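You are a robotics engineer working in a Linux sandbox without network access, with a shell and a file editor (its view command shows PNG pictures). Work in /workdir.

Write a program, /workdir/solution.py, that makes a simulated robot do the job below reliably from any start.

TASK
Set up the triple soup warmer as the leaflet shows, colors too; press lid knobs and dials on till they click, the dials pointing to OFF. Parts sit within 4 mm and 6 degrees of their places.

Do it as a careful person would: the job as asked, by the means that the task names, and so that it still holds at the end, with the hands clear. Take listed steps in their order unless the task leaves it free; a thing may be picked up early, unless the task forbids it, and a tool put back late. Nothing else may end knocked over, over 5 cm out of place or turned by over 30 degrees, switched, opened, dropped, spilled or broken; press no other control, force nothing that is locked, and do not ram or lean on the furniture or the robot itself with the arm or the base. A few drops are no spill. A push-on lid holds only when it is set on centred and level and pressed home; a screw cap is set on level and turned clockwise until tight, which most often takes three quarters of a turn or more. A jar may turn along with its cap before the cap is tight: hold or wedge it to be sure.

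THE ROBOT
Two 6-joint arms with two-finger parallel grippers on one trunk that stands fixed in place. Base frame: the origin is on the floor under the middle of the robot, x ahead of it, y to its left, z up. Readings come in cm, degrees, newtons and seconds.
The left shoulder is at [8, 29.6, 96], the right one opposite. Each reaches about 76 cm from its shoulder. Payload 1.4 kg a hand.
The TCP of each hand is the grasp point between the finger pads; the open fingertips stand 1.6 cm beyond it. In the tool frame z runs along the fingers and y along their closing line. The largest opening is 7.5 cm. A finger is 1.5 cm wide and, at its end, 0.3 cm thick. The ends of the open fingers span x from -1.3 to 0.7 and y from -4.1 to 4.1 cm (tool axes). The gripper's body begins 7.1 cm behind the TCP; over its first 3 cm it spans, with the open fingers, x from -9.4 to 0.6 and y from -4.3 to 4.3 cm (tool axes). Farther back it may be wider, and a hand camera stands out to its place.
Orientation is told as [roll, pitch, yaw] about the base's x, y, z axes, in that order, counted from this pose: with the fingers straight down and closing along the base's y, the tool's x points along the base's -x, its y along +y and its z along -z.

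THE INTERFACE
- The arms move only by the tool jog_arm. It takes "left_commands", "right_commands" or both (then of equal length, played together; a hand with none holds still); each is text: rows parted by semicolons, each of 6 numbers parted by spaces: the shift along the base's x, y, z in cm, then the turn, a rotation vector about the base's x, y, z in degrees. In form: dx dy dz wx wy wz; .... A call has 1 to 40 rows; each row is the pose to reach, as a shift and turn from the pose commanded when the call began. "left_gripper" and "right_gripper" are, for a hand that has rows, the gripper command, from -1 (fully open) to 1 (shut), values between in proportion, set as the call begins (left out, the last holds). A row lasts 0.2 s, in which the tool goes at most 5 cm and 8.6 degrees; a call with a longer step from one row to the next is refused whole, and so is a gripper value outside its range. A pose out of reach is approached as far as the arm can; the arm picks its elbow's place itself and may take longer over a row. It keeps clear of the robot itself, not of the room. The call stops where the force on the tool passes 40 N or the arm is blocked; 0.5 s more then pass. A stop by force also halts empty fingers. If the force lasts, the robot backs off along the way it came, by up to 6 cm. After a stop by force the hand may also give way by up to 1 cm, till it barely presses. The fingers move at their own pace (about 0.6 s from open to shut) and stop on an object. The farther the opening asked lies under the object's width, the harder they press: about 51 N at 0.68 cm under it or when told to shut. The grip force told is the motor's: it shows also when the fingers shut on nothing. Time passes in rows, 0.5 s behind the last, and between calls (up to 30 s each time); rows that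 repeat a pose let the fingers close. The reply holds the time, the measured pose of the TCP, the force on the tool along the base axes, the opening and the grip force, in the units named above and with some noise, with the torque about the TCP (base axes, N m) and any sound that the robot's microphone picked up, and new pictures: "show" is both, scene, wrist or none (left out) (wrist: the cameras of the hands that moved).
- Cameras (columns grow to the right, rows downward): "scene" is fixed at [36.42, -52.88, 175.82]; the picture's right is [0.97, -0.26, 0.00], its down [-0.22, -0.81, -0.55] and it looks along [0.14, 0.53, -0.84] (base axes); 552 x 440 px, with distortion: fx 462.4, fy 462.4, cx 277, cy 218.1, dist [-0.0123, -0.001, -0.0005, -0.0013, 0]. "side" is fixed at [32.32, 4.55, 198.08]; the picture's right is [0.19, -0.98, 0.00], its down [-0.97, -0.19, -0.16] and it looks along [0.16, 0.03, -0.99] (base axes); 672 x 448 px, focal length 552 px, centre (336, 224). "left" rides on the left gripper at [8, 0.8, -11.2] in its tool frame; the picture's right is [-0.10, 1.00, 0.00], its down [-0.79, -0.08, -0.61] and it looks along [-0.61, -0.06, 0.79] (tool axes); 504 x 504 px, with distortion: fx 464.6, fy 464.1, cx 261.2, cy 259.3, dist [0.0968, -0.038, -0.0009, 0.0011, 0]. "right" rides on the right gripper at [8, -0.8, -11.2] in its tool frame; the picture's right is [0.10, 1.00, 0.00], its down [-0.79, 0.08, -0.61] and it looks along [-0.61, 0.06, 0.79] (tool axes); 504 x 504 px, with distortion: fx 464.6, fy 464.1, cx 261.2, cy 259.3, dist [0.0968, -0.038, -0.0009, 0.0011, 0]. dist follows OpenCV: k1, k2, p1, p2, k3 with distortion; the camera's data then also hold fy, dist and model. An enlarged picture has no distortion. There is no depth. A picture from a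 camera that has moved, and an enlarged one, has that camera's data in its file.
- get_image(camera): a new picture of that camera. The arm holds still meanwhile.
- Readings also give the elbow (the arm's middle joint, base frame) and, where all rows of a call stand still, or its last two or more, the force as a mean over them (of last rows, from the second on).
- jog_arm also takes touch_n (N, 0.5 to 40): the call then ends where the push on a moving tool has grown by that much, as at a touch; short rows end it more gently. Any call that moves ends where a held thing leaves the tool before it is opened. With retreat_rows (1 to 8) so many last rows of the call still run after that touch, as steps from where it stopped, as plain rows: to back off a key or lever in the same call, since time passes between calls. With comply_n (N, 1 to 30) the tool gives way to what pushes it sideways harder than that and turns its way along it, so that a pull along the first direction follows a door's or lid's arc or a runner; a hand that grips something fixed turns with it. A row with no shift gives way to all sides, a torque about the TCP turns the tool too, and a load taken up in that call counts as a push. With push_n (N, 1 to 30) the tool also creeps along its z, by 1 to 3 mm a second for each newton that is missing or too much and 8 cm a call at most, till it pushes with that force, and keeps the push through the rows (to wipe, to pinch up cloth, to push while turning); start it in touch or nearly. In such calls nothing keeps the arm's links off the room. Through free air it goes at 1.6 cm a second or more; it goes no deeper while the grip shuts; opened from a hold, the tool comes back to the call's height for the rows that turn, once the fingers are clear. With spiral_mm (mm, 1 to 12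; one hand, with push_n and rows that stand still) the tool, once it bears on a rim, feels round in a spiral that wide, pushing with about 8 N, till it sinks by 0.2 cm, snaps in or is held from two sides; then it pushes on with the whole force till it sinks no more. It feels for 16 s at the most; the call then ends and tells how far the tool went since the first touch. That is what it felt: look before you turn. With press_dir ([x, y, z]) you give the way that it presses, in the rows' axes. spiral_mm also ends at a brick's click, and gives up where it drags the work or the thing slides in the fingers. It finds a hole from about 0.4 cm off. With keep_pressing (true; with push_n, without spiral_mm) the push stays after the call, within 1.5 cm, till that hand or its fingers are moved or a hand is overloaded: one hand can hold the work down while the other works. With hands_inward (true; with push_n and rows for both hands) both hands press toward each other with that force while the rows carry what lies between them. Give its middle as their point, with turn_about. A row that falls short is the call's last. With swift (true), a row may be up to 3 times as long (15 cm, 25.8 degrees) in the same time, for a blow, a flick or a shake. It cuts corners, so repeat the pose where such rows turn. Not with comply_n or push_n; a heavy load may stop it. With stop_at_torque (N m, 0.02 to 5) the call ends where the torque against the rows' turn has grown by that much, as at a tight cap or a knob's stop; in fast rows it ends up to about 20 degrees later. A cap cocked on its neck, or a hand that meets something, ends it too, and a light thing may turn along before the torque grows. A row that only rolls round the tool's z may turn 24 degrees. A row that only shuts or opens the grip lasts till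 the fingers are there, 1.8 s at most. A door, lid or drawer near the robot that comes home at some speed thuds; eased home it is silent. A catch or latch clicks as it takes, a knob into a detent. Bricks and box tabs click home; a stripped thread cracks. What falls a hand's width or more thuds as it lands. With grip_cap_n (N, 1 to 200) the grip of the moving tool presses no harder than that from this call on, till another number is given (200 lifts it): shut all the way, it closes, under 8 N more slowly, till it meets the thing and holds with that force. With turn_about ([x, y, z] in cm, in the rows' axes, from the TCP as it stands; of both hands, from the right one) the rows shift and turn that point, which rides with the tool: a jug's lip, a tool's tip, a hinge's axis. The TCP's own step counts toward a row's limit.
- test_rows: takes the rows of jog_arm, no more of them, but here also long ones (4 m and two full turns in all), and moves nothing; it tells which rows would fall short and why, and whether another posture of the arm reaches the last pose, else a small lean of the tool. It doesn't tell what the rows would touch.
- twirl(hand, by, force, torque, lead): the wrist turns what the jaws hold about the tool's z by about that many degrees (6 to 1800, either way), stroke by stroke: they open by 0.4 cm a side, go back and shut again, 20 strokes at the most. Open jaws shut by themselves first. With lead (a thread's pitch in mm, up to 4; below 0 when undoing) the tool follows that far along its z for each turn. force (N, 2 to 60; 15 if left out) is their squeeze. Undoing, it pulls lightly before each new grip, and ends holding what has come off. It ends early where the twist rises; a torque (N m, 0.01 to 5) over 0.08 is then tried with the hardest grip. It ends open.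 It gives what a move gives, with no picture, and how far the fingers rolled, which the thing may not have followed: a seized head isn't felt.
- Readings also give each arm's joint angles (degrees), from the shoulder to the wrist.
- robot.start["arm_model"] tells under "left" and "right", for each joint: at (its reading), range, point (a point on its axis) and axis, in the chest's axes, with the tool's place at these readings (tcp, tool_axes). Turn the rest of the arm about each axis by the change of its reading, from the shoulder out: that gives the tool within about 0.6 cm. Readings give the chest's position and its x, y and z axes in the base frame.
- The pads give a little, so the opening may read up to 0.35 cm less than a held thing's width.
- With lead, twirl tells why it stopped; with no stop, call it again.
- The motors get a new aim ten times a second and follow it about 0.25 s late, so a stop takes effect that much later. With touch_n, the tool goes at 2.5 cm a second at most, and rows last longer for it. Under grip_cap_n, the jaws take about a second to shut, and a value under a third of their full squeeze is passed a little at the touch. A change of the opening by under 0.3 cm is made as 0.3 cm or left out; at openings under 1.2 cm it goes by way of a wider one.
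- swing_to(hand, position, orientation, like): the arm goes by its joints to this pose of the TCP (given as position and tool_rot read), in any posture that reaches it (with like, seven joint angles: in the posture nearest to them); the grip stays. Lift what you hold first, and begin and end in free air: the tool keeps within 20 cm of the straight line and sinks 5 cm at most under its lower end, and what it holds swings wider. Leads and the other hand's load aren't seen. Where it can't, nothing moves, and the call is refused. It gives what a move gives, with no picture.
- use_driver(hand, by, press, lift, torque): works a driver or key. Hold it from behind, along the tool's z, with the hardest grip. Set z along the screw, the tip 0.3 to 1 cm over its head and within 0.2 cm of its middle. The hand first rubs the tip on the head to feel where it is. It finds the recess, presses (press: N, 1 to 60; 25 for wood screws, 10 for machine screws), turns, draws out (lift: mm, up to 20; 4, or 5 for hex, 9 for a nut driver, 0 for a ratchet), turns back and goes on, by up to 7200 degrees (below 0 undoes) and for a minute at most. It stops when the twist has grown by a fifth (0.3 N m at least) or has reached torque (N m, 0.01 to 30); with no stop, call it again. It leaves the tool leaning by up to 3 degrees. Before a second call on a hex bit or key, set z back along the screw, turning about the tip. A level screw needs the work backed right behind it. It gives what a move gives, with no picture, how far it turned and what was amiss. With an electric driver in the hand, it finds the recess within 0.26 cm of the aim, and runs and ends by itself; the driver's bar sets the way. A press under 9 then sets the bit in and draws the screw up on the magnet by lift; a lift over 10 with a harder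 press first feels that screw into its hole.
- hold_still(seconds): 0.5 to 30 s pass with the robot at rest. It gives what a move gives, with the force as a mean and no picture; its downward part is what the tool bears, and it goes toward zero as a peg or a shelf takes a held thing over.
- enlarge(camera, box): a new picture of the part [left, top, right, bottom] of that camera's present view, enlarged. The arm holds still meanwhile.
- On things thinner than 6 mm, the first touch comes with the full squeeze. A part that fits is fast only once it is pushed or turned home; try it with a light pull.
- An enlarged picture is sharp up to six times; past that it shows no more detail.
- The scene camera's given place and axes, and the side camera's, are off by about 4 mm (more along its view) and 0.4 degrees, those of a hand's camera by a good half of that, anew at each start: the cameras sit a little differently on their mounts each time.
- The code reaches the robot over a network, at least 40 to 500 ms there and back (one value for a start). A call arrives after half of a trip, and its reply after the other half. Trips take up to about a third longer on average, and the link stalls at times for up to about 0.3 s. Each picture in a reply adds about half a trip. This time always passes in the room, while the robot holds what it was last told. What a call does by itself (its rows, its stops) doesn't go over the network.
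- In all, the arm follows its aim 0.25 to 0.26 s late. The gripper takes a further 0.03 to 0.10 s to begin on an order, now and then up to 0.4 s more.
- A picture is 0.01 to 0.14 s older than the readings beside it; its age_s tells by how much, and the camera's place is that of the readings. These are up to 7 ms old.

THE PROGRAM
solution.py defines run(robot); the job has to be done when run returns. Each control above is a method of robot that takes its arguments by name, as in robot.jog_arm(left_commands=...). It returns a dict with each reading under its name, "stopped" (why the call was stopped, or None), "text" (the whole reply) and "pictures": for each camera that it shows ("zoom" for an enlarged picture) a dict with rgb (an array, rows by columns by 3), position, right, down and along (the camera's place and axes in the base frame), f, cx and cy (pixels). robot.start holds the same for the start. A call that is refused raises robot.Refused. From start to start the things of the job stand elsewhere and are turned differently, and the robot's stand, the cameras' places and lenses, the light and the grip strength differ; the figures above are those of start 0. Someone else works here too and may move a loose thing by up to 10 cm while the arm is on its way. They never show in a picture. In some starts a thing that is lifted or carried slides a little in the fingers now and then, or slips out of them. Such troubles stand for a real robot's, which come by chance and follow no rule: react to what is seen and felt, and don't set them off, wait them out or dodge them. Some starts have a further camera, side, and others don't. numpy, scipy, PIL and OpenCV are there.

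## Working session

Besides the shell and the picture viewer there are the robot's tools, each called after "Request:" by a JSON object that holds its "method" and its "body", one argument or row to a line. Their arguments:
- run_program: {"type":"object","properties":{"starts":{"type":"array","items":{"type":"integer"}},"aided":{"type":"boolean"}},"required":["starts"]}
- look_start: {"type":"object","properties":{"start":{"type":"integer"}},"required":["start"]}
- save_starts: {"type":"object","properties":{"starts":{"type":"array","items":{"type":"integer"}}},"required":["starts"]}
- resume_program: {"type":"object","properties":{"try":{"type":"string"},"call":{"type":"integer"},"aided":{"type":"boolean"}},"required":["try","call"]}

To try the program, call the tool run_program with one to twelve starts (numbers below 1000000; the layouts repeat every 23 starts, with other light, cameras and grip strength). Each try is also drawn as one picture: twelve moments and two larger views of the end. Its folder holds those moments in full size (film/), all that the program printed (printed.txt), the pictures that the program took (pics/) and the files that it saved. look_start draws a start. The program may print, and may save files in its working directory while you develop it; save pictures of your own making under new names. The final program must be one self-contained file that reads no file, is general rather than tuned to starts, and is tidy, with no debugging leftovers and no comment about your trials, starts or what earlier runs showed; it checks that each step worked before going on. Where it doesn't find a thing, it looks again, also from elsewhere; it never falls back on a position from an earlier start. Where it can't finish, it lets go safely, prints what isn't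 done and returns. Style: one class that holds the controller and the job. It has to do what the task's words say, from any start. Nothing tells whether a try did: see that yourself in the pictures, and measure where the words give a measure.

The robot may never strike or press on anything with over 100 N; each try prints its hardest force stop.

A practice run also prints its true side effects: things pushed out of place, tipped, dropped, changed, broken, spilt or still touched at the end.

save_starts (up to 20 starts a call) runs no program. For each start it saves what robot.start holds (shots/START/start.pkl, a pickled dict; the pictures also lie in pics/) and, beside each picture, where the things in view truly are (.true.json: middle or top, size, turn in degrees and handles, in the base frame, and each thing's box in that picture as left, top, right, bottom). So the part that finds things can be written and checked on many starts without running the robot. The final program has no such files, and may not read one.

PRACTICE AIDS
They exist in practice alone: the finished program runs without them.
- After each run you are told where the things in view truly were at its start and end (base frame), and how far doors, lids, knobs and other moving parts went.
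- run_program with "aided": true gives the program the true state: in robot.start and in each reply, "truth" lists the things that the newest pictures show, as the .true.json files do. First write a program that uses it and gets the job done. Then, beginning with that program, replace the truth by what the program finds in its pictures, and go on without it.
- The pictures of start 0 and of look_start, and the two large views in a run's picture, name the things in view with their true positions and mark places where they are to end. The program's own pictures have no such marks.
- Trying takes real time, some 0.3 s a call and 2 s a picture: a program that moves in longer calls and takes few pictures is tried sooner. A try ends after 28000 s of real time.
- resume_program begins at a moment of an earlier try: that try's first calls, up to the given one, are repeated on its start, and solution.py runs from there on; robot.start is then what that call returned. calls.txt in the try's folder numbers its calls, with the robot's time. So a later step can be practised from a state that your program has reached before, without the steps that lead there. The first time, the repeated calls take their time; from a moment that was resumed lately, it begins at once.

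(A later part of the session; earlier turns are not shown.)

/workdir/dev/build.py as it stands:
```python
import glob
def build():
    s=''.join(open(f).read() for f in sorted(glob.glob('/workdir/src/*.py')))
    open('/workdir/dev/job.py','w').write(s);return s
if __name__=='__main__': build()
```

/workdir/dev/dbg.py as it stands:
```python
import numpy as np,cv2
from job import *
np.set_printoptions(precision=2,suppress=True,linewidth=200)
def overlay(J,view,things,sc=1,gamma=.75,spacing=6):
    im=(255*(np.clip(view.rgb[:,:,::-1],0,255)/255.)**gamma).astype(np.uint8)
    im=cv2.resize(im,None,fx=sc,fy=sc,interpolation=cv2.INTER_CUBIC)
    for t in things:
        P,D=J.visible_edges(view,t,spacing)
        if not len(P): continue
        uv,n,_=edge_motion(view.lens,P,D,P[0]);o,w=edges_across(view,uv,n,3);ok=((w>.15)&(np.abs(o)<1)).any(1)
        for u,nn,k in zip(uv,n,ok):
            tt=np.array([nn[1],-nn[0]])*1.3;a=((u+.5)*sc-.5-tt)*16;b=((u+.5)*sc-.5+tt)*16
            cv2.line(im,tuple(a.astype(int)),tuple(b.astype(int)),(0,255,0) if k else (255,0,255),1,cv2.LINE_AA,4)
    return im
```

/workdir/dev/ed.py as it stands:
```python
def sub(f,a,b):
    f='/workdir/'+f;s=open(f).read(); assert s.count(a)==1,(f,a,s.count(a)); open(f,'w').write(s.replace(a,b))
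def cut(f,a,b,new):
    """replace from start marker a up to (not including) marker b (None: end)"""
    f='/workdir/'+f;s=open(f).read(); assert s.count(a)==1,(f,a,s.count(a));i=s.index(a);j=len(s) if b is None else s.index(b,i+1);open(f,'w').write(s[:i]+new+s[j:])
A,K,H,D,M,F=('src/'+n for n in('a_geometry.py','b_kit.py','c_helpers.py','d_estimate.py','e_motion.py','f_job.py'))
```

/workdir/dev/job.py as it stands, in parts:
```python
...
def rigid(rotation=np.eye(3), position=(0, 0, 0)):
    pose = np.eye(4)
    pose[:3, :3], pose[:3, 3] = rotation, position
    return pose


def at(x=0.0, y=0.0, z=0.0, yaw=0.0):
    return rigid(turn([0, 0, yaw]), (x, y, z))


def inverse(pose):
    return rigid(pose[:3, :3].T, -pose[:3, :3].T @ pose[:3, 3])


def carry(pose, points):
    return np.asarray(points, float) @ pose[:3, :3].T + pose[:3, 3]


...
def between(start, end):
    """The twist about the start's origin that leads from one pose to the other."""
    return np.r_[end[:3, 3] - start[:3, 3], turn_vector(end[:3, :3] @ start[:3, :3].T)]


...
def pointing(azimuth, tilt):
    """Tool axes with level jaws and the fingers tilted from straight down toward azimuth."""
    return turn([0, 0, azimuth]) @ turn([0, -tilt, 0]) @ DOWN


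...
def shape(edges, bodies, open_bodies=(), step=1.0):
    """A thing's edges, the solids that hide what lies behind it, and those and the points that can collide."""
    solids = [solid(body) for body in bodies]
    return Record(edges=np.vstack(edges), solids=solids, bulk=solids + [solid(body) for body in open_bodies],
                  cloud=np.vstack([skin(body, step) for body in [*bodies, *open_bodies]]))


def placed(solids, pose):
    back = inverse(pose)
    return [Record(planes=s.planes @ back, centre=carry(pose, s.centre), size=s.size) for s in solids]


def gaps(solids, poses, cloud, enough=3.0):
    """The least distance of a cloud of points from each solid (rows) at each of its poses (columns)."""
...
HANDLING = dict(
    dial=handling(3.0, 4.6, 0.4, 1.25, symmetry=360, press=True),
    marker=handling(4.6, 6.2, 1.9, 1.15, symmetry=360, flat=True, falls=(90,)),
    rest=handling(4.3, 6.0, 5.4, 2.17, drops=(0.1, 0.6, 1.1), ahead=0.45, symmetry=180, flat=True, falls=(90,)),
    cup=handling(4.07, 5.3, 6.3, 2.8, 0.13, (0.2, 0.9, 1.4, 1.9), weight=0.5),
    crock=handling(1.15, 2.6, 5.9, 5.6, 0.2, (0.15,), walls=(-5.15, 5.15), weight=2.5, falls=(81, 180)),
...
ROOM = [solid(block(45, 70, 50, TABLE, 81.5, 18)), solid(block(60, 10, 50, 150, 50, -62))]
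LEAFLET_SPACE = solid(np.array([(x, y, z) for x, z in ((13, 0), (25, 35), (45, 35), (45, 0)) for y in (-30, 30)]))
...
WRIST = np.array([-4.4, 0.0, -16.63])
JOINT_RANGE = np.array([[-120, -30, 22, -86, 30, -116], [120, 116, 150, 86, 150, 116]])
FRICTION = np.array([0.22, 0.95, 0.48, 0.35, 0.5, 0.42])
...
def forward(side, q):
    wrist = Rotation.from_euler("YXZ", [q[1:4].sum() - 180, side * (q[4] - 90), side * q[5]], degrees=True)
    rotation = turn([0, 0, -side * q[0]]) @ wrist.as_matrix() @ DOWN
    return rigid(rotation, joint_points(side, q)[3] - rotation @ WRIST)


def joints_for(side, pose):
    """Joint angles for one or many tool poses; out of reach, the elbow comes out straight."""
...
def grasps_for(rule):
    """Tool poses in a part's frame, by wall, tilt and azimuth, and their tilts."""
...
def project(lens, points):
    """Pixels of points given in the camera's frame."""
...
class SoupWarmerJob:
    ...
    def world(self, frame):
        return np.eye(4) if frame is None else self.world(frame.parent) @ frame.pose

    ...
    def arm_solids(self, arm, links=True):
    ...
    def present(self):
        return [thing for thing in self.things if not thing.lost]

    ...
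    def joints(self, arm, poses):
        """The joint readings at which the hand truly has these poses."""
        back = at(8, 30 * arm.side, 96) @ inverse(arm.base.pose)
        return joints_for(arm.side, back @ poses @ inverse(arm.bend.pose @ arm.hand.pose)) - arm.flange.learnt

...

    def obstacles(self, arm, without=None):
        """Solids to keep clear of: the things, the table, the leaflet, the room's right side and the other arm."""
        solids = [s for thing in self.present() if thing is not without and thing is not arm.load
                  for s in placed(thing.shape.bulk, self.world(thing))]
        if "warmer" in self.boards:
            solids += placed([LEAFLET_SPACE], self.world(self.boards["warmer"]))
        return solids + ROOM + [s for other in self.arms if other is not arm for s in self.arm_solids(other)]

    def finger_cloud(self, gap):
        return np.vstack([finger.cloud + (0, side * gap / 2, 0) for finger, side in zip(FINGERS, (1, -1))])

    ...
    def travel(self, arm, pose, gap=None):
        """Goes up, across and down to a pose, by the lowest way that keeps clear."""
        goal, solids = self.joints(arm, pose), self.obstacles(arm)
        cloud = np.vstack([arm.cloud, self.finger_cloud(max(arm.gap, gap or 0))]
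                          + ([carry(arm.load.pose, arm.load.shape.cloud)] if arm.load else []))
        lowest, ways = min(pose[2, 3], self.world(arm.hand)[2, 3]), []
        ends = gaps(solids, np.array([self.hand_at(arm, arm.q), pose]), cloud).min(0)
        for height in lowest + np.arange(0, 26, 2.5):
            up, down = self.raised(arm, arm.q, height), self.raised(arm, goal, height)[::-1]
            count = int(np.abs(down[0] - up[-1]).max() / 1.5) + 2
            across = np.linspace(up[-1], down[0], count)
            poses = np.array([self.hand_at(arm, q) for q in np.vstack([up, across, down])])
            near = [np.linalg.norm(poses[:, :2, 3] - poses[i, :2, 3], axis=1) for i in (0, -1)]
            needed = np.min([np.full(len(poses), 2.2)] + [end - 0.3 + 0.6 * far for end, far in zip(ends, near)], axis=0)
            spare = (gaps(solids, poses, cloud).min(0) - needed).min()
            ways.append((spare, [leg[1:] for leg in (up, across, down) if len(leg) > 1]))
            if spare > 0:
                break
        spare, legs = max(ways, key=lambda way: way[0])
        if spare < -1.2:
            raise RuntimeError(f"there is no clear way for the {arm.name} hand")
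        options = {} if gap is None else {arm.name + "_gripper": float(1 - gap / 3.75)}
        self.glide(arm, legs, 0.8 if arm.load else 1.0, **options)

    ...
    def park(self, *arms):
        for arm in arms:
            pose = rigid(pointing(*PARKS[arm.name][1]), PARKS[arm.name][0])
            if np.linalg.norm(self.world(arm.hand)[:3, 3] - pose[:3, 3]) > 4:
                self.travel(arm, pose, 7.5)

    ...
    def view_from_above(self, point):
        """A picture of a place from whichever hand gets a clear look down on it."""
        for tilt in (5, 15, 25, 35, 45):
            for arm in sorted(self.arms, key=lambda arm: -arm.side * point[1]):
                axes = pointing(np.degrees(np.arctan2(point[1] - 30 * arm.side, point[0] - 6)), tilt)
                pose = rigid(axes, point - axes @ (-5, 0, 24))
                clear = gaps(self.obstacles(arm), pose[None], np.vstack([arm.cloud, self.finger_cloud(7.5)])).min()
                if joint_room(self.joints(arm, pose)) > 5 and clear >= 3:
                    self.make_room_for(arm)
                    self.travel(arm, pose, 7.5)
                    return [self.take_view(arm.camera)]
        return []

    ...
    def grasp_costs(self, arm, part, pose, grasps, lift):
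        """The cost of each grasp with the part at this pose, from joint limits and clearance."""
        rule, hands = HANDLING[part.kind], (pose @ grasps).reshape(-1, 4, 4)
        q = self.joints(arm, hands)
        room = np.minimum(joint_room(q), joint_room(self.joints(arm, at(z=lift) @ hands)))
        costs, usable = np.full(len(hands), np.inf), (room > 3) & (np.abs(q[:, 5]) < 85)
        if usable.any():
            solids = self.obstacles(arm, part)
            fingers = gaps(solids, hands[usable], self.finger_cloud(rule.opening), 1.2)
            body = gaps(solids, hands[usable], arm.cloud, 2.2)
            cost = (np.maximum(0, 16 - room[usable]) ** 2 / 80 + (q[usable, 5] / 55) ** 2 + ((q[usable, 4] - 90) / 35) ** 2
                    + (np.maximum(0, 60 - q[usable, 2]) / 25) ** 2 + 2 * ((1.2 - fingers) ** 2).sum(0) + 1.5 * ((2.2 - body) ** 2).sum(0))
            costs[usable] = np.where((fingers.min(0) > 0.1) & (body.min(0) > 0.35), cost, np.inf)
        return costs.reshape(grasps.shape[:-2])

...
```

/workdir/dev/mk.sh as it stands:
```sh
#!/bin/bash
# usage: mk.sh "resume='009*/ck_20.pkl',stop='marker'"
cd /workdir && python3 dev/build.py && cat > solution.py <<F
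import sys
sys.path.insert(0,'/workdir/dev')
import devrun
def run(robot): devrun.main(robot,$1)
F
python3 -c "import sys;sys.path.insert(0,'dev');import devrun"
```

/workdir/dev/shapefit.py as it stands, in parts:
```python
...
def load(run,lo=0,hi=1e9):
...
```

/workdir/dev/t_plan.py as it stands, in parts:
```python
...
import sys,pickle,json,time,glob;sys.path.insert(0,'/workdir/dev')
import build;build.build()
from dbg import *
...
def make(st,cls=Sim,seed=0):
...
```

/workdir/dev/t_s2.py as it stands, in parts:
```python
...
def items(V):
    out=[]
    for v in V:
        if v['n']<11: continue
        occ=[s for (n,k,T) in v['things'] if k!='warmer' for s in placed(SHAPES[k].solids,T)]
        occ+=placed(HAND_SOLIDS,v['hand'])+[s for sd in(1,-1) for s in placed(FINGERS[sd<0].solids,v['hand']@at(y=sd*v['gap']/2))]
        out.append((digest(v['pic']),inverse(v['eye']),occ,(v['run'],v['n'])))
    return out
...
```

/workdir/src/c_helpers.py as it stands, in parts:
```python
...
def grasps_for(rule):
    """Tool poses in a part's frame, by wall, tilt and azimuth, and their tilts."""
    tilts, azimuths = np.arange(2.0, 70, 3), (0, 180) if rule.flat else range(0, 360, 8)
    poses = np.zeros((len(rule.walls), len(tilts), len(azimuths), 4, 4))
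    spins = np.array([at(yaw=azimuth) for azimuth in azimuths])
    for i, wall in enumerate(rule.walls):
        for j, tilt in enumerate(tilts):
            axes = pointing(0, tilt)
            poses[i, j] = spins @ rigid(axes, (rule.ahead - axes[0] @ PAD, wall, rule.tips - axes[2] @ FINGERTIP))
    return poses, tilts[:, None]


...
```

```bash
cd /workdir; cat > /tmp/a.py <<'E'
import sys;sys.path.insert(0,'dev')
from t_plan import *
J=make(0);J.park(*J.arms);rule=HANDLING['rest'];g,tilts=grasps_for(rule);arm=J.arms[0];print(arm.flange.learnt)
for part in [t for t in J.things if t.kind=='rest']:
  pose=J.world(part)
  S=J.obstacles(arm,part)
  for j,t in enumerate(tilts[:,0]):
    if t<56: continue
    h=pose@g[0,j,0];q=J.joints(arm,h);q2=J.joints(arm,at(z=3.17)@h)
    print(pose[:2,3],t,q,q2,'fingers %.2f body %.2f'%(gaps(S,h[None],J.finger_cloud(6)).min(),gaps(S,h[None],arm.cloud).min()))
pose=J.world(J.boards['warmer'])@at(*LEAFLET['rest'][2])
for j,t in enumerate(tilts[:,0]):
    if t<56: continue
    for drop in (.1,1.1):
        h=at(z=drop)@pose@g[0,j,0];q=J.joints(arm,h);q2=J.joints(arm,at(z=3.67-drop)@h)
        print(arm.name,t,drop,q,q2,'fingers %.2f body %.2f'%(gaps(S,h[None],J.finger_cloud(6)).min(),gaps(S,h[None],arm.cloud).min()))
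E
python3 /tmp/a.py | cut -c1-900; grep -h "END" runs/01*/printed.txt | cut -c1-200
```

```text
[ 0.04  0.93  0.51  0.26 -0.54  1.08]
[45.82 35.88] 56.0 [-11.01  18.2  145.69 -41.27  83.1   -6.13] [-11.01  10.48 144.1  -31.96  83.1   -6.13] fingers 1.14 body 3.00
[45.82 35.88] 59.0 [-11.23  19.68 148.06 -48.12  82.67  -5.85] [-11.23  11.31 146.79 -38.48  82.67  -5.85] fingers 1.14 body 3.00
[45.82 35.88] 62.0 [-11.44  21.68 150.2  -55.27  82.24  -5.53] [-11.44  12.64 149.29 -45.31  82.24  -5.53] fingers 1.15 body 3.00
[45.82 35.88] 65.0 [-11.65  24.23 152.07 -62.69  81.83  -5.18] [-11.65  14.52 151.56 -52.47  81.83  -5.18] fingers 1.16 body 3.00
[45.82 35.88] 68.0 [-11.86  27.32 153.63 -70.36  81.43  -4.8 ] [-11.86  16.97 153.58 -59.97  81.43  -4.8 ] fingers 1.16 body 3.00
[46.07 28.89] 56.0 [  3.01  17.9  146.32 -41.82  94.72   1.74] [  3.01  10.08 144.73 -32.41  94.72   1.74] fingers 1.14 body 3.00
[46.07 28.89] 59.0 [  3.13  19.41 148.7  -48.72  94.97   1.58] [  3.13  10.93 147.42 -38.96  94.97   1.58] fingers 1.14 body 3.00
[46.07 28.89] 62.0 [  3.25  21.46 150.84 -55.91  95.21   1.41] [  3.25  12.29 149.92 -45.82  95.21   1.41] fingers 1.15 body 3.00
[46.07 28.89] 65.0 [  3.37  24.06 152.71 -63.38  95.44   1.21] [  3.37  14.2  152.21 -53.02  95.44   1.21] fingers 1.16 body 3.00
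[46.07 28.89] 68.0 [  3.49  27.22 154.27 -71.11  95.66   0.99] [  3.49  16.7  154.23 -60.55  95.66   0.99] fingers 1.16 body 3.00
[46.31 21.89] 56.0 [ 16.46  19.7  142.56 -38.54 105.79   9.51] [ 16.46  12.44 141.   -29.73 105.79   9.51] fingers 1.14 body 3.00
[46.31 21.89] 59.0 [ 16.88  21.02 144.91 -45.21 106.67   8.93] [ 16.88  13.19 143.65 -36.12 106.67   8.93] fingers 1.14 body 3.00
[46.31 21.89] 62.0 [ 17.3   22.82 147.02 -52.15 107.53   8.27] [ 17.3   14.39 146.11 -42.81 107.53   8.27] fingers 1.15 body 3.00
[46.31 21.89] 65.0 [ 17.71  25.12 148.88 -59.35 108.36   7.54] [ 17.71  16.1  148.36 -49.81 108.36   7.54] fingers 1.16 body 3.00
[46.31 21.89] 68.0 [ 18.1   27.92 150.44 -66.79 109.15   6.74] [ 18.1   18.33 150.35 -57.11 109.15   6.74] fingers 1.16 body 3.00
left 56.0 0.1 [ 25.16  81.07  13.25  30.68 111.2   13.65] [ 25.16  77.25  13.25  34.5  111.2   13.65] fingers 3.00 body 3.00
left 56.0 1.1 [ 25.16  79.99  13.25  31.76 111.2   13.65] [ 25.16  77.25  13.25  34.5  111.2   13.65] fingers 3.00 body 3.00
left 59.0 0.1 [ 25.43  78.42  20.62  22.9  112.17  12.7 ] [ 25.43  78.12  13.25  30.57 112.17  12.7 ] fingers 3.00 body 2.40
left 59.0 1.1 [ 25.43  80.92  13.25  27.77 112.17  12.7 ] [ 25.43  78.12  13.25  30.57 112.17  12.7 ] fingers 3.00 body 3.00
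left 62.0 0.1 [ 25.7   71.98  35.96  10.9  113.08  11.67] [ 25.7   71.18  29.45  18.21 113.08  11.67] fingers 3.00 body 1.58
left 62.0 1.1 [ 25.7   71.51  34.64  12.7  113.08  11.67] [ 25.7   71.18  29.45  18.21 113.08  11.67] fingers 3.00 body 2.58
left 65.0 0.1 [ 25.96  69.21  44.03   2.48 113.94  10.56] [ 25.96  67.    40.23   8.49 113.94  10.56] fingers 3.00 body 0.88
left 65.0 1.1 [ 25.96  68.45  43.23   4.03 113.94  10.56] [ 25.96  67.    40.23   8.49 113.94  10.56] fingers 3.00 body 1.77
left 68.0 0.1 [ 26.21  67.59  49.92  -4.97 114.74   9.38] [ 26.21  64.7   47.35   0.49 114.74   9.38] fingers 3.00 body 0.25
left 68.0 1.1 [ 26.21  66.68  49.4   -3.54 114.74   9.38] [ 26.21  64.7   47.35   0.49 114.74   9.38] fingers 3.00 body 0.96
153 t240 END real 119 cpu 23 joint offsets [array([-0.01,  0.91, -0.06,  0.44,  0.06,  5.75]), array([ 0.18,  0.78, -0.23,  3.43,  1.31, -1.16])]
899 t1333 END real 1909 cpu 334 joint offsets [array([ 0.15,  1.29, -0.18,  0.62,  0.41,  5.86]), array([ 0.13,  1.05, -0.47,  3.4 ,  1.35, -1.22])]
437 t755 END real 489 cpu 60 joint offsets [array([ 0.06,  1.26, -0.02,  0.3 ,  0.08,  5.81]), array([ 0.19,  1.18, -1.65,  4.77,  1.22, -1.01])]
```

```bash
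cd /workdir; cat > solution.py <<'E'
import sys;sys.path.insert(0,'/workdir/dev')
from job import *
def run(robot):
    J=SoupWarmerJob(robot);arm=J.arms[0];g,tilts=grasps_for(HANDLING['rest'])
    for x,y in((46,36),(46,29),(44,29),(42,29),(46,22)):
      for j in (20,22):
        h=at(x,y,74.8)@g[0,j,0];poses=[at(z=z)@h for z in(8,4,0)]
        rows=';'.join(' '.join('%.3f'%v for v in between(arm.read,p)) for p in poses)
        print(x,y,tilts[j],joints_for(1,poses[-1]).round(0),robot.test_rows(left_commands=rows)['text'][:400])
E
cat > /tmp/b.py <<'E'
import sys;sys.path.insert(0,'dev')
from t_plan import *
import job
job.JOINT_RANGE[1,2]=160
class S(Sim):
    def next_move(s,part,seat):
        m=super().next_move(part,seat)
        if part.kind in('lid','knob'):
            print(part.kind,s.world(part)[:3,3],'seat',seat.colour,'->',(s.world(m.target[0])@m.target[1])[:3,3],m.arm.name,m.cost,m.final)
            if not m.final and len(s.out)>16:
                rule=HANDLING[part.kind];g,t=grasps_for(rule);a=s.arms[0]
                print('take',s.grasp_costs(a,part,s.world(part),g,1)[0].min(1));print('put',s.grasp_costs(a,part,s.world(seat.parent)@seat.pose,g,2.2)[0].min(1))
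                raise SystemExit
        return m
J=make(1,S);J.run()
E
python3 /tmp/b.py
```

```text
lid [ 49.3 -26.8  74.8] seat cream -> [64.62 31.5  82.04] left 3.491582150673663 True
lid [ 63.7 -26.8  74.8] seat green -> [64.62  4.5  82.04] right 1.6229381422288407 True
lid [ 63.7 -13.2  74.8] seat red -> [ 44.6  -11.86  74.8 ] right 0.3275224539961791 False
lid [ 44.6  -11.86  74.8 ] seat red -> [ 61.6  -11.86  74.8 ] right 0.23572141519766449 False
lid [ 61.6  -11.86  74.8 ] seat red -> [ 44.6  -11.86  74.8 ] right 0.23492777094554446 False
take [inf inf inf inf inf inf inf inf inf inf inf inf inf inf inf inf inf inf inf inf inf inf inf]
put [ inf  inf  inf  inf  inf  inf  inf  inf  inf  inf 0.45 0.08 0.   0.   0.   0.   0.01 0.01 0.01 0.01 0.01 0.01 0.01]
```

Request:
{"method": "run_program", "body": {
  "starts": [0]
}}

```text
start 0: the program ran to its end; ended at 1 s after 10 calls; force stops 0; side effects: none; picture: runs/017_start0/film.png
truly, at the start (base frame, cm): warmer base middle [64.3, 18.0, 77.6], turned -90.0 degrees; small cream crock middle [63.9, 49.6, 78.4], turned -88.0 degrees; small crock lid middle [63.7, -13.2, 76.8], turned -90.0 degrees; lid rest middle [46.1, 35.9, 78.9], turned -88.0 degrees; potato soup marker middle [47.0, 0.9, 76.7], turned -88.0 degrees; small red crock middle [49.1, 62.8, 78.4], turned -88.0 degrees; small crock lid middle [49.3, -26.8, 76.8], turned -90.0 degrees; lid rest middle [46.3, 28.9, 78.9], turned -88.0 degrees; chili soup marker middle [46.6, 14.9, 76.7], turned -88.0 degrees; small green crock middle [63.5, 63.2, 78.4], turned -88.0 degrees; small crock lid middle [63.7, -26.8, 76.8], turned -90.0 degrees; lid rest middle [46.5, 21.9, 78.9], turned -88.0 degrees; pea soup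 marker middle [46.8, 7.9, 76.7], turned -88.0 degrees; steel spoon cup middle [49.5, 49.3, 78.8], turned -88.0 degrees; black lid knob middle [52.0, -9.0, 76.0], turned -90.0 degrees; white heat dial middle [46.0, -9.0, 75.7], turned -65.0 degrees
truly, at the end (base frame, cm): warmer base middle [64.3, 18.0, 77.6], turned -90.0 degrees; small cream crock middle [63.9, 49.6, 78.4], turned -88.0 degrees; small crock lid middle [63.7, -13.2, 76.8], turned -90.0 degrees; lid rest middle [46.1, 35.9, 78.9], turned -88.0 degrees; potato soup marker middle [47.0, 0.9, 76.7], turned -88.0 degrees; small red crock middle [49.1, 62.8, 78.4], turned -88.0 degrees; small crock lid middle [49.3, -26.8, 76.8], turned -90.0 degrees; lid rest middle [46.3, 28.9, 78.9], turned -88.0 degrees; chili soup marker middle [46.6, 14.9, 76.7], turned -88.0 degrees; small green crock middle [63.5, 63.2, 78.4], turned -88.0 degrees; small crock lid middle [63.7, -26.8, 76.8], turned -90.0 degrees; lid rest middle [46.5, 21.9, 78.9], turned -88.0 degrees; pea soup marker middle [46.8, 7.9, 76.7], turned -88.0 degrees; steel spoon cup middle [49.5, 49.3, 78.8], turned -88.0 degrees; black lid knob middle [52.0, -9.0, 76.0], turned -90.0 degrees; white heat dial middle [46.0, -9.0, 75.7], turned -65.0 degrees
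46 36 [62.] [-12.  23. 150. -54.  79.  -6.] every row is in reach
46 36 [68.] [-13.  28. 153. -69.  78.  -5.] every row is in reach
46 29 [62.] [  2.  22. 152. -56.  92.   1.] every row is in reach
46 29 [68.] [  2.  28. 155. -71.  92.   1.] every row is in reach
44 29 [62.] [  2.  20. 156. -58.  92.   1.] every row is in reach
44 29 [68.] [  2.  27. 160. -75.  92.   1.] every row is in reach
42 29 [62.] [  2.  18. 161. -61.  92.   1.] every row is in reach
42 29 [68.] [  3.  26. 164. -79.  92.   1.] every row is in reach
46 22 [62.] [ 16.  23. 149. -53. 104.   8.] every row is in reach
46 22 [68.] [ 17.  29. 152. -68. 106.   7.] every row is in reach
```

```bash
cd /workdir; python3 - <<'E'
import sys;sys.path.insert(0,'dev')
from ed import *
sub(H,"[120, 116, 150, 86, 150, 116]","[120, 116, 166, 86, 150, 116]")
cut(M,"    def obstacles(","    def finger_cloud(",'''    def obstacles(self, without=None):
        """Solids to keep clear of: the things, the table, the leaflet and the room's right side."""
        solids = [s for thing in self.present() if thing is not without for s in placed(thing.shape.bulk, self.world(thing))]
        if "warmer" in self.boards:
            solids += placed([LEAFLET_SPACE], self.world(self.boards["warmer"]))
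        return solids + ROOM

''')
sub(M,"goal, solids = self.joints(arm, pose), self.obstacles(arm)","goal = self.joints(arm, pose)\n        solids = self.obstacles(arm.load) + [s for other in self.arms if other is not arm for s in self.arm_solids(other)]")
sub(F,"gaps(self.obstacles(arm), pose[None]","gaps(self.obstacles(), pose[None]")
sub(F,"solids = self.obstacles(arm, part)","solids = self.obstacles(part)")
E
python3 dev/build.py; sed -i 's/^import build;build.build()$//' dev/t_plan.py
cat > dev/plan2.sh <<'E'
#!/bin/bash
cd /workdir;python3 dev/build.py;export OMP_NUM_THREADS=1 OPENBLAS_NUM_THREADS=1
timeout 570 python3 dev/t_plan.py "$1[0::2]" $2 > /tmp/p0.txt 2>&1 & timeout 570 python3 dev/t_plan.py "$1[1::2]" $2 > /tmp/p1.txt 2>&1; wait
cat /tmp/p0.txt /tmp/p1.txt | grep -v "is set up" | uniq -c | cut -c5-260
E
chmod +x dev/plan2.sh; dev/plan2.sh "range(23)"
```

```text
  1 0 diL32/3 diR29/4 diL26/6 maL14/1 maL23/1 maL38/2 reL50/1 reL53/2 reL62/5d0.6 cuL59/5d0.9 crL35/2 crL35/2 crL47/2 liR53/2 liL59/4 li*R35/0 liL35/0 knL35/1 knL41/1 knL50/2 rows 2039 37s
  1 2 diL32/3 diR32/3 diL44/3 maL20/1 maL23/1 maL38/2 reL50/1 reL53/2 reL65/5d1.1 cuL59/5d0.9 crL32/2 crL38/2 crL50/3 liR53/3 liL59/4 li*R35/0 liL32/0 knL35/1 knL41/1 knL50/2 rows 2000 34s
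  1 4 diL26/3 diR32/5 diR47/6 maL14/1 maL26/2 maL29/3 reL50/1 reL56/2 reL68/8d1.1 cuL59/6d0.9 crL35/2 crL50/3 crL59/3 liR53/3 liL59/3 li*R32/0 liL35/0 knL35/1 knL41/1 knL50/2 rows 2052 35s
  1 6 diL38/3 diR32/3 diL26/6 maL23/1 maL14/1 maL38/2 reL50/1 reL53/2 reL65/6d1.1 cuL59/5d0.9 crL35/2 crL41/2 crL50/3 liR53/2 liL59/3 li*R35/0 liL35/0 knL35/1 knL41/1 knL50/2 rows 2029 34s
  1 8 diL26/3 diL32/3 diR29/4 maL14/1 maL23/2 maL38/2 reL50/1 reL53/2 reL65/7d1.1 cuL59/6d0.9 crL35/2 crL41/2 crL53/3 liR53/3 liL59/3 li*R35/0 liL35/0 knL35/1 knL41/1 knL50/2 rows 2024 33s
  1 10 diL29/4 diR32/4 diR50/5 maL20/1 maL23/1 maL38/2 reL50/1 reL53/2 reL62/5d0.6 cuL59/5d0.9 crL32/2 crL35/2 crL50/3 liR53/2 liL59/4 li*R38/0 liL35/0 knL38/1 knL44/1 knL50/2 rows 2040 35s
  1 12 diL26/2 diL32/3 diR32/3 maL20/1 maL20/2 maL38/2 reL53/2 reL53/2 reL62/4d0.6 cuL59/4d0.9 crL35/2 crL35/2 crL50/3 liR50/2 liL59/3 li*R35/0 liL38/1 knL38/1 knL41/1 knL50/2 rows 2039 35s
  1 14 diR29/3 diL26/4 diL44/4 maL14/1 maL23/1 maL38/2 reL50/1 reL53/2 reL62/5d0.6 cuL59/5d0.9 crL32/2 crL38/2 crL53/3 liR53/2 liL59/3 li*R35/0 liL32/0 knL35/1 knL41/1 knL50/2 rows 1978 36s
  1 16 diR32/4 diR47/5 diL29/7 maL20/1 maL23/2 maL38/2 reL50/1 reL53/2 reL65/6d1.1 cuL59/5d0.9 crL35/2 crL44/2 crL62/4 liR53/2 liL59/4 li*R35/0 liL35/0 knL35/1 knL44/1 knL50/2 rows 2039 36s
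  1 18 diR32/5 diL29/7 diL35/8 maL20/1 maL23/1 maL38/2 reL50/1 reL53/2 reL62/5d0.6 cuL59/4d0.9 crL35/2 crL35/2 crL50/3 liR53/2 liL59/3 li*R35/0 liL35/0 knL35/1 knL41/1 knL50/2 rows 2033 37s
  1 20 diL32/3 diL29/3 diL41/3 maL14/1 maL20/1 maL38/2 reL53/1 reL53/2 reL62/4d0.6 cuL59/4d0.9 crL35/2 crL35/2 crL50/3 liR50/2 liL59/4 li*R35/0 liL35/0 knL38/1 knL41/1 knL50/2 rows 1992 36s
  1 22 diL32/3 diL41/3 diL26/3 maL20/1 maL23/2 maL38/2 reL50/1 reL53/2 reL65/6d1.1 cuL59/6d0.9 crL35/2 crL38/2 crL50/2 liR53/2 liL59/4 li*R35/0 liL38/1 knL35/1 knL44/1 knL50/2 rows 1948 34s
  1 1 diL26/3 diR32/3 diL41/4 maL20/1 maL23/1 maL38/2 reL50/1 reL53/2 reL62/5d0.6 cuL59/5d0.9 crL35/2 crL38/2 crL47/2 liR53/2 liL59/3 li*R35/0 liL35/0 knL35/1 knL41/1 knL50/2 rows 2018 36s
  1 3 diL26/3 diR32/4 diL35/4 maL20/1 maL23/1 maL38/2 reL50/1 reL53/2 reL62/4d0.6 cuL59/4d0.9 crL32/2 crL35/2 crL53/3 liR53/3 liL59/4 liL59/9 knL35/1 knL41/1 knL50/2 rows 1930 32s
  1 5 diL26/3 diR29/4 diL32/8 maL20/1 maL23/1 maL29/2 reL50/1 reL53/2 reL62/5d0.6 cuL59/5d0.9 crL32/2 crL38/2 crL50/2 liR53/2 liL56/2 li*R35/0 liL35/0 knL35/1 knL41/1 knL47/2 rows 2047 35s
  1 7 diL26/3 diR32/3 diL32/4 maL20/1 maL23/1 maL35/2 reL53/2 reL53/2 reL62/4d0.6 cuL59/4d0.9 crL35/2 crL44/2 crL53/3 liR53/3 liL59/3 li*R35/0 liL35/0 knL38/1 knL41/1 knL50/2 rows 2026 35s
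  1 9 diL26/3 diR35/5 diL32/6 maL20/1 maL23/2 maL38/2 reL50/1 reL53/2 reL65/6d1.1 cuL59/5d0.9 crL35/2 crL38/2 crL53/3 liR56/3 liL59/3 li*R35/0 liL35/1 knL35/1 knL41/1 knL50/2 rows 2039 34s
  1 11 diL41/3 diR29/3 diL32/3 maL14/1 maL23/2 maL38/2 reL50/1 reL53/2 reL65/6d1.1 cuL59/5d0.9 crL35/2 crL38/2 crL56/3 liR53/2 liL59/4 li*R35/0 liL35/1 knL35/1 knL41/1 knL50/2 rows 2035 35s
  1 13 diL26/3 diL35/4 diR29/4 maL20/1 maL23/1 maL38/2 reL50/1 reL53/2 reL62/5d0.6 cuL59/5d0.9 crL35/2 crL38/2 crL50/2 liR53/2 liL59/3 li*R35/0 liL35/0 knL35/1 knL41/1 knL50/2 rows 2065 35s
  1 15 diL26/3 diR29/4 diL44/3 maL20/1 maL23/1 maL38/2 reL50/1 reL53/2 reL62/5d0.6 cuL59/5d0.9 crL35/2 crL35/2 crL47/2 liR53/2 liL59/4 li*R35/0 liL35/0 knL35/1 knL41/1 knL50/2 rows 2043 36s
  1 17 diL41/3 diR32/4 diL26/8 maL14/1 maL23/2 maL35/2 reL50/1 reL53/2 reL62/5d0.6 cuL59/5d0.9 crL32/2 crL38/2 crL53/3 liR50/2 liL59/3 li*R35/0 liL35/0 knL35/1 knL41/1 knL50/2 rows 2043 36s
  1 19 diL26/3 diR32/3 diL29/5 maL20/1 maL23/2 maL38/2 reL50/1 reL53/2 reL62/5d0.6 cuL59/5d0.9 crL32/2 crL38/2 crL53/3 liR53/2 liL56/2 li*R35/0 liL35/1 knL35/1 knL41/1 knL50/2 rows 2029 36s
  1 21 diL26/3 diR29/4 diR47/7 maL14/1 maL23/2 maL38/2 reL50/1 reL53/2 reL65/6d1.1 cuL59/5d0.9 crL32/2 crL47/2 crL56/3 liR50/2 liL59/3 li*R35/0 liL35/0 knL35/1 knL41/1 knL50/2 rows 2044 36s
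```

```bash
cd /workdir; sed -i 's/np.arange(2.0, 70, 3), (0, 180)/np.arange(2.0, 72, 3), (0, 180)/' src/c_helpers.py; dev/mk.sh ""
```

```text
(no output)
```

Request:
{"method": "run_program", "body": {
  "starts": [2]
}}

```text
start 2: the program ran to its end; ended at 7 s after 2 calls; force stops 0; side effects: none; picture: runs/018_start2/film.png
truly, at the start (base frame, cm): warmer base middle [64.4, 18.4, 77.6], turned -89.0 degrees; small cream crock middle [65.5, 49.3, 78.4], turned -88.0 degrees; small crock lid middle [64.7, -12.9, 76.8], turned -90.0 degrees; lid rest middle [46.5, 36.4, 78.9], turned -91.0 degrees; potato soup marker middle [45.9, 1.4, 76.7], turned -91.0 degrees; small red crock middle [50.7, 62.5, 78.4], turned -88.0 degrees; small crock lid middle [50.3, -26.5, 76.8], turned -90.0 degrees; lid rest middle [46.4, 29.4, 78.9], turned -91.0 degrees; chili soup marker middle [46.2, 15.4, 76.7], turned -91.0 degrees; small green crock middle [65.1, 62.9, 78.4], turned -88.0 degrees; small crock lid middle [64.7, -26.5, 76.8], turned -90.0 degrees; lid rest middle [46.3, 22.4, 78.9], turned -91.0 degrees; pea soup marker middle [46.1, 8.4, 76.7], turned -91.0 degrees; steel spoon cup middle [51.1, 48.9, 78.8], turned -88.0 degrees; black lid knob middle [53.0, -8.7, 76.0], turned -90.0 degrees; white heat dial middle [47.0, -8.7, 75.7], turned -65.0 degrees
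truly, at the end (base frame, cm): warmer base middle [64.4, 18.4, 77.6], turned -89.0 degrees; small cream crock middle [65.5, 49.3, 78.4], turned -88.0 degrees; small crock lid middle [64.7, -12.9, 76.8], turned -90.0 degrees; lid rest middle [46.5, 36.4, 78.9], turned -91.0 degrees; potato soup marker middle [45.9, 1.4, 76.7], turned -91.0 degrees; small red crock middle [50.7, 62.5, 78.4], turned -88.0 degrees; small crock lid middle [50.3, -26.5, 76.8], turned -90.0 degrees; lid rest middle [46.4, 29.4, 78.9], turned -91.0 degrees; chili soup marker middle [46.2, 15.4, 76.7], turned -91.0 degrees; small green crock middle [65.1, 62.9, 78.4], turned -88.0 degrees; small crock lid middle [64.7, -26.5, 76.8], turned -90.0 degrees; lid rest middle [46.3, 22.4, 78.9], turned -91.0 degrees; pea soup marker middle [46.1, 8.4, 76.7], turned -91.0 degrees; steel spoon cup middle [51.1, 48.9, 78.8], turned -88.0 degrees; black lid knob middle [53.0, -8.7, 76.0], turned -90.0 degrees; white heat dial middle [47.0, -8.7, 75.7], turned -65.0 degrees
the left hand fell short of its goal
1 t3 MISHAP in survey
Not done: the left dial, the middle dial, the right dial, the left marker, the middle marker, the right marker, the left rest, the middle rest, the right rest, the left cup, the left crock, the middle crock, the right crock, the left lid, the middle lid, the right lid, the left knob, the middle knob, the right knob
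2 t7 END real 7 cpu 1 joint offsets [array([0., 0., 0., 0., 0., 0.]), array([0., 0., 0., 0., 0., 0.])]
```

Request:
{"method": "run_program", "body": {
  "starts": [4]
}}

```text
start 4: the program ran to its end; ended at 8 s after 2 calls; force stops 0; side effects: none; picture: runs/019_start4/film.png
truly, at the start (base frame, cm): warmer base middle [64.8, 17.8, 77.6], turned -88.0 degrees; small cream crock middle [69.9, 52.6, 78.4], turned -77.0 degrees; small crock lid middle [63.7, -13.2, 76.8], turned -90.0 degrees; lid rest middle [44.9, 33.9, 78.9], turned -90.0 degrees; potato soup marker middle [44.9, -1.1, 76.7], turned -90.0 degrees; small red crock middle [52.8, 62.7, 78.4], turned -77.0 degrees; small crock lid middle [49.3, -26.8, 76.8], turned -90.0 degrees; lid rest middle [44.9, 26.9, 78.9], turned -90.0 degrees; chili soup marker middle [44.9, 12.9, 76.7], turned -90.0 degrees; small green crock middle [66.9, 65.9, 78.4], turned -77.0 degrees; small crock lid middle [63.7, -26.8, 76.8], turned -90.0 degrees; lid rest middle [44.9, 19.9, 78.9], turned -90.0 degrees; pea soup marker middle [44.9, 5.9, 76.7], turned -90.0 degrees; steel spoon cup middle [55.9, 49.4, 78.8], turned -77.0 degrees; black lid knob middle [52.0, -9.0, 76.0], turned -90.0 degrees; white heat dial middle [46.0, -9.0, 75.7], turned -65.0 degrees
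truly, at the end (base frame, cm): warmer base middle [64.8, 17.8, 77.6], turned -88.0 degrees; small cream crock middle [69.9, 52.6, 78.4], turned -77.0 degrees; small crock lid middle [63.7, -13.2, 76.8], turned -90.0 degrees; lid rest middle [44.9, 33.9, 78.9], turned -90.0 degrees; potato soup marker middle [44.9, -1.1, 76.7], turned -90.0 degrees; small red crock middle [52.8, 62.7, 78.4], turned -77.0 degrees; small crock lid middle [49.3, -26.8, 76.8], turned -90.0 degrees; lid rest middle [44.9, 26.9, 78.9], turned -90.0 degrees; chili soup marker middle [44.9, 12.9, 76.7], turned -90.0 degrees; small green crock middle [66.9, 65.9, 78.4], turned -77.0 degrees; small crock lid middle [63.7, -26.8, 76.8], turned -90.0 degrees; lid rest middle [44.9, 19.9, 78.9], turned -90.0 degrees; pea soup marker middle [44.9, 5.9, 76.7], turned -90.0 degrees; steel spoon cup middle [55.9, 49.4, 78.8], turned -77.0 degrees; black lid knob middle [52.0, -9.0, 76.0], turned -90.0 degrees; white heat dial middle [46.0, -9.0, 75.7], turned -65.0 degrees
the left hand fell short of its goal
1 t3 MISHAP in survey
Not done: the left dial, the middle dial, the right dial, the left marker, the middle marker, the right marker, the left rest, the middle rest, the right rest, the left cup, the left crock, the middle crock, the right crock, the left lid, the middle lid, the right lid, the left knob, the middle knob, the right knob
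2 t8 END real 6 cpu 1 joint offsets [array([0., 0., 0., 0., 0., 0.]), array([0., 0., 0., 0., 0., 0.])]
```

```bash
cd /workdir; cat > /tmp/a.py <<'E'
import sys,pickle,glob;sys.path.insert(0,'dev')
from dbg import *
for f in sorted(glob.glob('runs/01[89]*/moves.pkl')):
  for m in pickle.load(open(f,'rb')):
    print(m['side'],'q0',m['q0'],'aim',m['aims'][-1],'q',m['q'],len(m['aims']),between(forward(m['side'],m['q']),forward(m['side'],m['aims'][-1])))
E
python3 /tmp/a.py; ls -la --time-style=full-iso runs/018*/printed.txt runs/019*/printed.txt runs/01[89]*/solution.py; python3 -c "
import pickle
for s in (0,2,4):
    d=pickle.load(open(f'shots/{s}/start.pkl','rb'));print({k:v for k,v in d.items() if 'joint' in k or 'position' in k or 'chest' in k or 'rot' in k})"
```

```text
1 q0 [-40.69   4.95  88.62  85.92  90.61 -40.39] aim [-49.45  -6.49  93.83  90.38  51.55 -86.91] q [-45.59  -2.36  92.69  87.02  67.3  -67.98] 16 [  1.44  -2.27   2.34  -3.19 -17.24 -13.17]
-1 q0 [-25.57   5.84  98.29  76.03  91.07 -25.38] aim [-26.53 -19.66 106.68  79.54  46.1  -71.42] q [-26.38 -19.29 106.28  79.4   46.57 -71.19] 18 [-0.15  0.15 -0.02  0.38 -0.16  0.12]
1 q0 [-39.26   4.19  99.91  75.72  91.01 -39.16] aim [-49.45  -6.49  92.87  90.38  51.55 -86.91] q [-47.8   -5.04  94.61  87.53  56.62 -80.81] 16 [ 0.31 -0.66  1.83 -0.22 -6.19 -3.55]
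-1 q0 [30.96 15.22 86.08 78.03 90.63 30.86] aim [-26.53 -19.66 106.68  79.54  46.1  -71.42] q [-26.1  -19.27 106.32  79.5   46.96 -70.9 ] 20 [-0.07  0.1   0.07  0.51 -0.64  0.13]
-rw-r--r-- 1 agent agent 479 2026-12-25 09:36:56.690843244 +0000 runs/018_start2/printed.txt
-rw-r--r-- 1 agent agent  95 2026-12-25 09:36:48.415660270 +0000 runs/018_start2/solution.py
-rw-r--r-- 1 agent agent 479 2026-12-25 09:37:50.264896489 +0000 runs/019_start4/printed.txt
-rw-r--r-- 1 agent agent  95 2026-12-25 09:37:42.546119500 +0000 runs/019_start4/solution.py
{'left_position': [31.64, 23.91, 101.83], 'left_tool_rot': [0.4, -0.4, -0.2], 'left_joint angles': [11.7, 7.7, 0.0, 87.6, 84.4, 90.4, 11.5], 'right_position': [28.06, -43.25, 100.79], 'right_tool_rot': [-0.9, 1.0, -0.3], 'right_joint angles': [-25.9, 5.9, 0.0, 92.2, 82.4, 91.2, -25.7], 'chest position': [-0.0, -0.0, 96.02], 'chest axes': [[1.0, 0.0, 0.0], [0.0, 1.0, 0.0], [0.0, 0.0, 1.0]]}
{'left_position': [23.72, 49.23, 102.74], 'left_tool_rot': [0.8, 0.0, 0.3], 'left_joint angles': [-40.7, 5.0, 0.0, 88.6, 86.0, 90.6, -40.5], 'right_position': [28.39, -43.15, 98.12], 'right_tool_rot': [-0.9, 0.6, -0.2], 'right_joint angles': [-25.5, 5.8, 0.0, 98.3, 76.0, 91.1, -25.3], 'chest position': [0.0, 0.0, 96.0], 'chest axes': [[1.0, -0.0004, 0.0], [0.0004, 1.0, 0.0], [0.0, 0.0, 1.0]]}
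{'left_position': [24.05, 48.72, 98.19], 'left_tool_rot': [0.9, 0.5, 0.1], 'left_joint angles': [-39.3, 4.2, 0.0, 99.9, 75.7, 91.1, -39.1], 'right_position': [31.21, -12.46, 98.46], 'right_tool_rot': [-0.2, -0.9, 0.1], 'right_joint angles': [31.0, 15.3, 0.0, 86.0, 78.0, 90.6, 30.8], 'chest position': [-0.01, -0.01, 96.01], 'chest axes': [[1.0, -0.0004, 0.0], [0.0004, 1.0, 0.0], [0.0, 0.0, 1.0]]}
```

```bash
cd /workdir; cat > /tmp/a.py <<'E'
import sys,pickle,glob;sys.path.insert(0,'dev')
from t_plan import *
J=make(0)
for i,c in ((0,[((28,42,99),(-40,30)),((32,42,102),(-32,40)),((34,42,104),(-30,38)),((33,44,102),(-34,42))]),(1,[((29,-32,106),(50,45)),((32,-28,104),(48,45)),((33,-26,103),(48,44))])):
  a=J.arms[i]
  for p,an in c:
    T=rigid(pointing(*an),p);q=joints_for(a.side,T);eye=T@a.mount
    pts=carry(J.world(J.boards['warmer']),[(7,13.5,8),(7,-13.5,8),(-9.5,16,5),(-9.5,-16,5),(0,13.5,13),(0,-13.5,13)])
    print(p,an,q,eye[:3,3],project(a.camera.lens,carry(inverse(eye),pts)).round(0).tolist(),project(a.camera.lens,carry(inverse(a.mount),[(0,3.75,1.6),(0,-3.75,1.6)])).round(0).tolist())
E
python3 /tmp/a.py
```

```text
(28, 42, 99) (-40, 30) [-38.77  -9.27 110.98  71.87  60.63 -77.08] [ 18.92  50.65 104.69] [[450.0, 235.0], [283.0, 293.0], [393.0, 151.0], [188.0, 255.0], [430.0, 261.0], [252.0, 317.0]] [[379.0, 202.0], [147.0, 222.0]]
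(32, 42, 102) (-32, 40) [-38.74  -8.05 105.99  66.59  52.64 -65.48] [ 21.12  49.73 105.43] [[377.0, 150.0], [209.0, 206.0], [327.0, 49.0], [104.0, 158.0], [356.0, 174.0], [175.0, 229.0]] [[379.0, 202.0], [147.0, 222.0]]
(34, 42, 104) (-30, 38) [-34.8   -4.78  98.2   68.18  56.15 -59.16] [ 22.97  49.28 107.9 ] [[357.0, 145.0], [188.0, 203.0], [305.0, 34.0], [79.0, 149.0], [335.0, 164.0], [153.0, 224.0]] [[379.0, 202.0], [147.0, 222.0]]
(33, 44, 102) (-34, 42) [-41.92  -2.58 101.43  68.79  49.53 -71.35] [ 22.31  52.16 104.97] [[370.0, 137.0], [206.0, 194.0], [311.0, 37.0], [99.0, 149.0], [345.0, 162.0], [172.0, 218.0]] [[379.0, 202.0], [147.0, 222.0]]
(29, -32, 106) (50, 45) [-26.31 -18.71 106.2   79.19  46.6  -71.  ] [ 20.89 -42.83 108.38] [[284.0, 186.0], [186.0, 138.0], [368.0, 163.0], [267.0, 86.0], [313.0, 208.0], [218.0, 164.0]] [[375.0, 218.0], [142.0, 198.0]]
(32, -28, 104) (48, 45) [-12.35 -20.75 113.51  60.93  52.08 -51.17] [ 23.51 -38.54 106.38] [[298.0, 190.0], [193.0, 140.0], [389.0, 164.0], [278.0, 81.0], [329.0, 212.0], [227.0, 167.0]] [[375.0, 218.0], [142.0, 198.0]]
(33, -26, 103) (48, 44) [ -5.96 -20.19 115.57  55.01  55.83 -44.67] [ 24.54 -36.51 105.61] [[295.0, 198.0], [186.0, 148.0], [389.0, 172.0], [273.0, 87.0], [328.0, 222.0], [221.0, 176.0]] [[375.0, 218.0], [142.0, 198.0]]
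```

```bash
cd /workdir; sed -i 's/^PARKS = .*/PARKS = dict(left=((34, 42, 104), (-30, 38)), right=((31, -29, 104), (48, 45)))/' src/b_kit.py; dev/mk.sh ""
```

```text
(no output)
```

Request:
{"method": "run_program", "body": {
  "starts": [2]
}}

```text
start 2: the program ran to its end; ended at 476 s after 277 calls; force stops 0; side effects: warmer rest is still touched; picture: runs/020_start2/film.png
truly, at the start (base frame, cm): warmer base middle [64.4, 18.4, 77.6], turned -89.0 degrees; small cream crock middle [65.5, 49.3, 78.4], turned -88.0 degrees; small crock lid middle [64.7, -12.9, 76.8], turned -90.0 degrees; lid rest middle [46.5, 36.4, 78.9], turned -91.0 degrees; potato soup marker middle [45.9, 1.4, 76.7], turned -91.0 degrees; small red crock middle [50.7, 62.5, 78.4], turned -88.0 degrees; small crock lid middle [50.3, -26.5, 76.8], turned -90.0 degrees; lid rest middle [46.4, 29.4, 78.9], turned -91.0 degrees; chili soup marker middle [46.2, 15.4, 76.7], turned -91.0 degrees; small green crock middle [65.1, 62.9, 78.4], turned -88.0 degrees; small crock lid middle [64.7, -26.5, 76.8], turned -90.0 degrees; lid rest middle [46.3, 22.4, 78.9], turned -91.0 degrees; pea soup marker middle [46.1, 8.4, 76.7], turned -91.0 degrees; steel spoon cup middle [51.1, 48.9, 78.8], turned -88.0 degrees; black lid knob middle [53.0, -8.7, 76.0], turned -90.0 degrees; white heat dial middle [47.0, -8.7, 75.7], turned -65.0 degrees
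truly, at the end (base frame, cm): warmer base middle [64.4, 18.4, 77.6], turned -89.0 degrees; small cream crock middle [65.5, 49.3, 78.4], turned -88.0 degrees; small crock lid middle [64.7, -12.9, 76.8], turned -90.0 degrees; lid rest middle [71.8, 18.5, 83.1], turned -89.0 degrees; potato soup marker middle [54.9, 35.0, 79.5], turned -89.0 degrees; small red crock middle [50.7, 62.5, 78.4], turned -88.0 degrees; small crock lid middle [50.3, -26.5, 76.8], turned -90.0 degrees; lid rest middle [70.6, 11.9, 85.3], turned -88.0 degrees; chili soup marker middle [55.1, 21.4, 79.5], turned -89.0 degrees; small green crock middle [65.1, 62.9, 78.4], turned -88.0 degrees; small crock lid middle [64.7, -26.5, 76.8], turned -90.0 degrees; lid rest middle [71.6, 32.0, 83.1], turned -89.0 degrees; pea soup marker middle [55.4, 8.0, 79.5], turned -89.0 degrees; steel spoon cup middle [51.1, 48.9, 78.8], turned -88.0 degrees; black lid knob middle [53.0, -8.7, 76.0], turned -90.0 degrees; white heat dial middle [55.4, 14.8, 78.5], turned -90.0 degrees
5.5 -0.9]
269 t461   see right re52 wa88 re72 | rest [7.12 -13.43 9.19 | -0.1 -0.5 0.5] sd[0.11 0.1  0.05] inhand [6.13 0.01 3.10 | 0.3 -115.2 -0.7]
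271 t464   see left re69 | rest [7.53 -13.66 8.74 | -0.4 -0.7 -0.2] sd[0.14 0.12 0.09] inhand [6.14 0.00 3.10 | 0.4 -115.2 -0.7]
272 t464   see right re51 wa93 re18! | rest [7.53 -13.66 8.74 | -0.4 -0.7 -0.2] sd[0.14 0.12 0.09] inhand [6.14 0.00 3.10 | 0.4 -115.2 -0.7]
the left hand fell short of its goal
274 t468 MISHAP in carry_out
the left hand fell short of its goal
275 t470 MISHAP in <lambda>
    TEXT 276 stopped in row 17 (left hand): the arm was blocked; the commanded pose is now the measured one
stopped in row 17 (left hand): the arm was blocked; the commanded pose is now the measured one
276 t474 MISHAP in <lambda>
    TEXT 277 stopped in row 5 (left hand): the arm was blocked; the commanded pose is now the measured one
stopped in row 5 (left hand): the arm was blocked; the commanded pose is now the measured one
277 t476 MISHAP in <lambda>
277 t476 CHECKPOINT rest real 801 cpu 73 09:53:33
Traceback (most recent call last):
  File "/workdir/dev/devrun.py", line 79, in main
    try: J.run()
         ~~~~~^^
  File "/workdir/dev/job.py", line 1580, in run
    self.do_step(kind)
    ~~~~~~~~~~~~^^^^^^
  File "/workdir/dev/job.py", line 1561, in do_step
    self.attempt(self.advance, parts, seats)
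    ~~~~~~~~~~~~^^^^^^^^^^^^^^^^^^^^^^^^^^^^
  File "/workdir/dev/devrun.py", line 59, in attempt
    r=super().attempt(*a)
  File "/workdir/dev/job.py", line 1500, in attempt
    action(*arguments)
    ~~~~~~^^^^^^^^^^^^
  File "/workdir/dev/devrun.py", line 70, in advance
    return super().advance(parts,seats)
           ~~~~~~~~~~~~~~~^^^^^^^^^^^^^
  File "/workdir/dev/job.py", line 1542, in advance
    part, seat = self.next_pair(parts, seats)
                 ~~~~~~~~~~~~~~^^^^^^^^^^^^^^
  File "/workdir/dev/job.py", line 1522, in next_pair
    costs[i, j] = min(self.plan(part, self.place_of(part), seat.place, self.arms).cost, 30)
                                      ~~~~~~~~~~~~~^^^^^^
  File "/workdir/dev/job.py", line 1318, in place_of
    loose = part.parent is None or part.parent.kind == "tray"
                                   ^^^^^^^^^^^^^^^^
AttributeError: 'types.SimpleNamespace' object has no attribute 'kind'
277 t476 END real 801 cpu 73 joint offsets [array([ 0.24,  0.95, -0.02, -2.2 , -0.25, -0.83]), array([-0.62,  0.54, -0.03,  1.91, -0.41, -1.05])]
warmer [64.79 18.22 73.99 | -0.0 -0.0 0.7]
```

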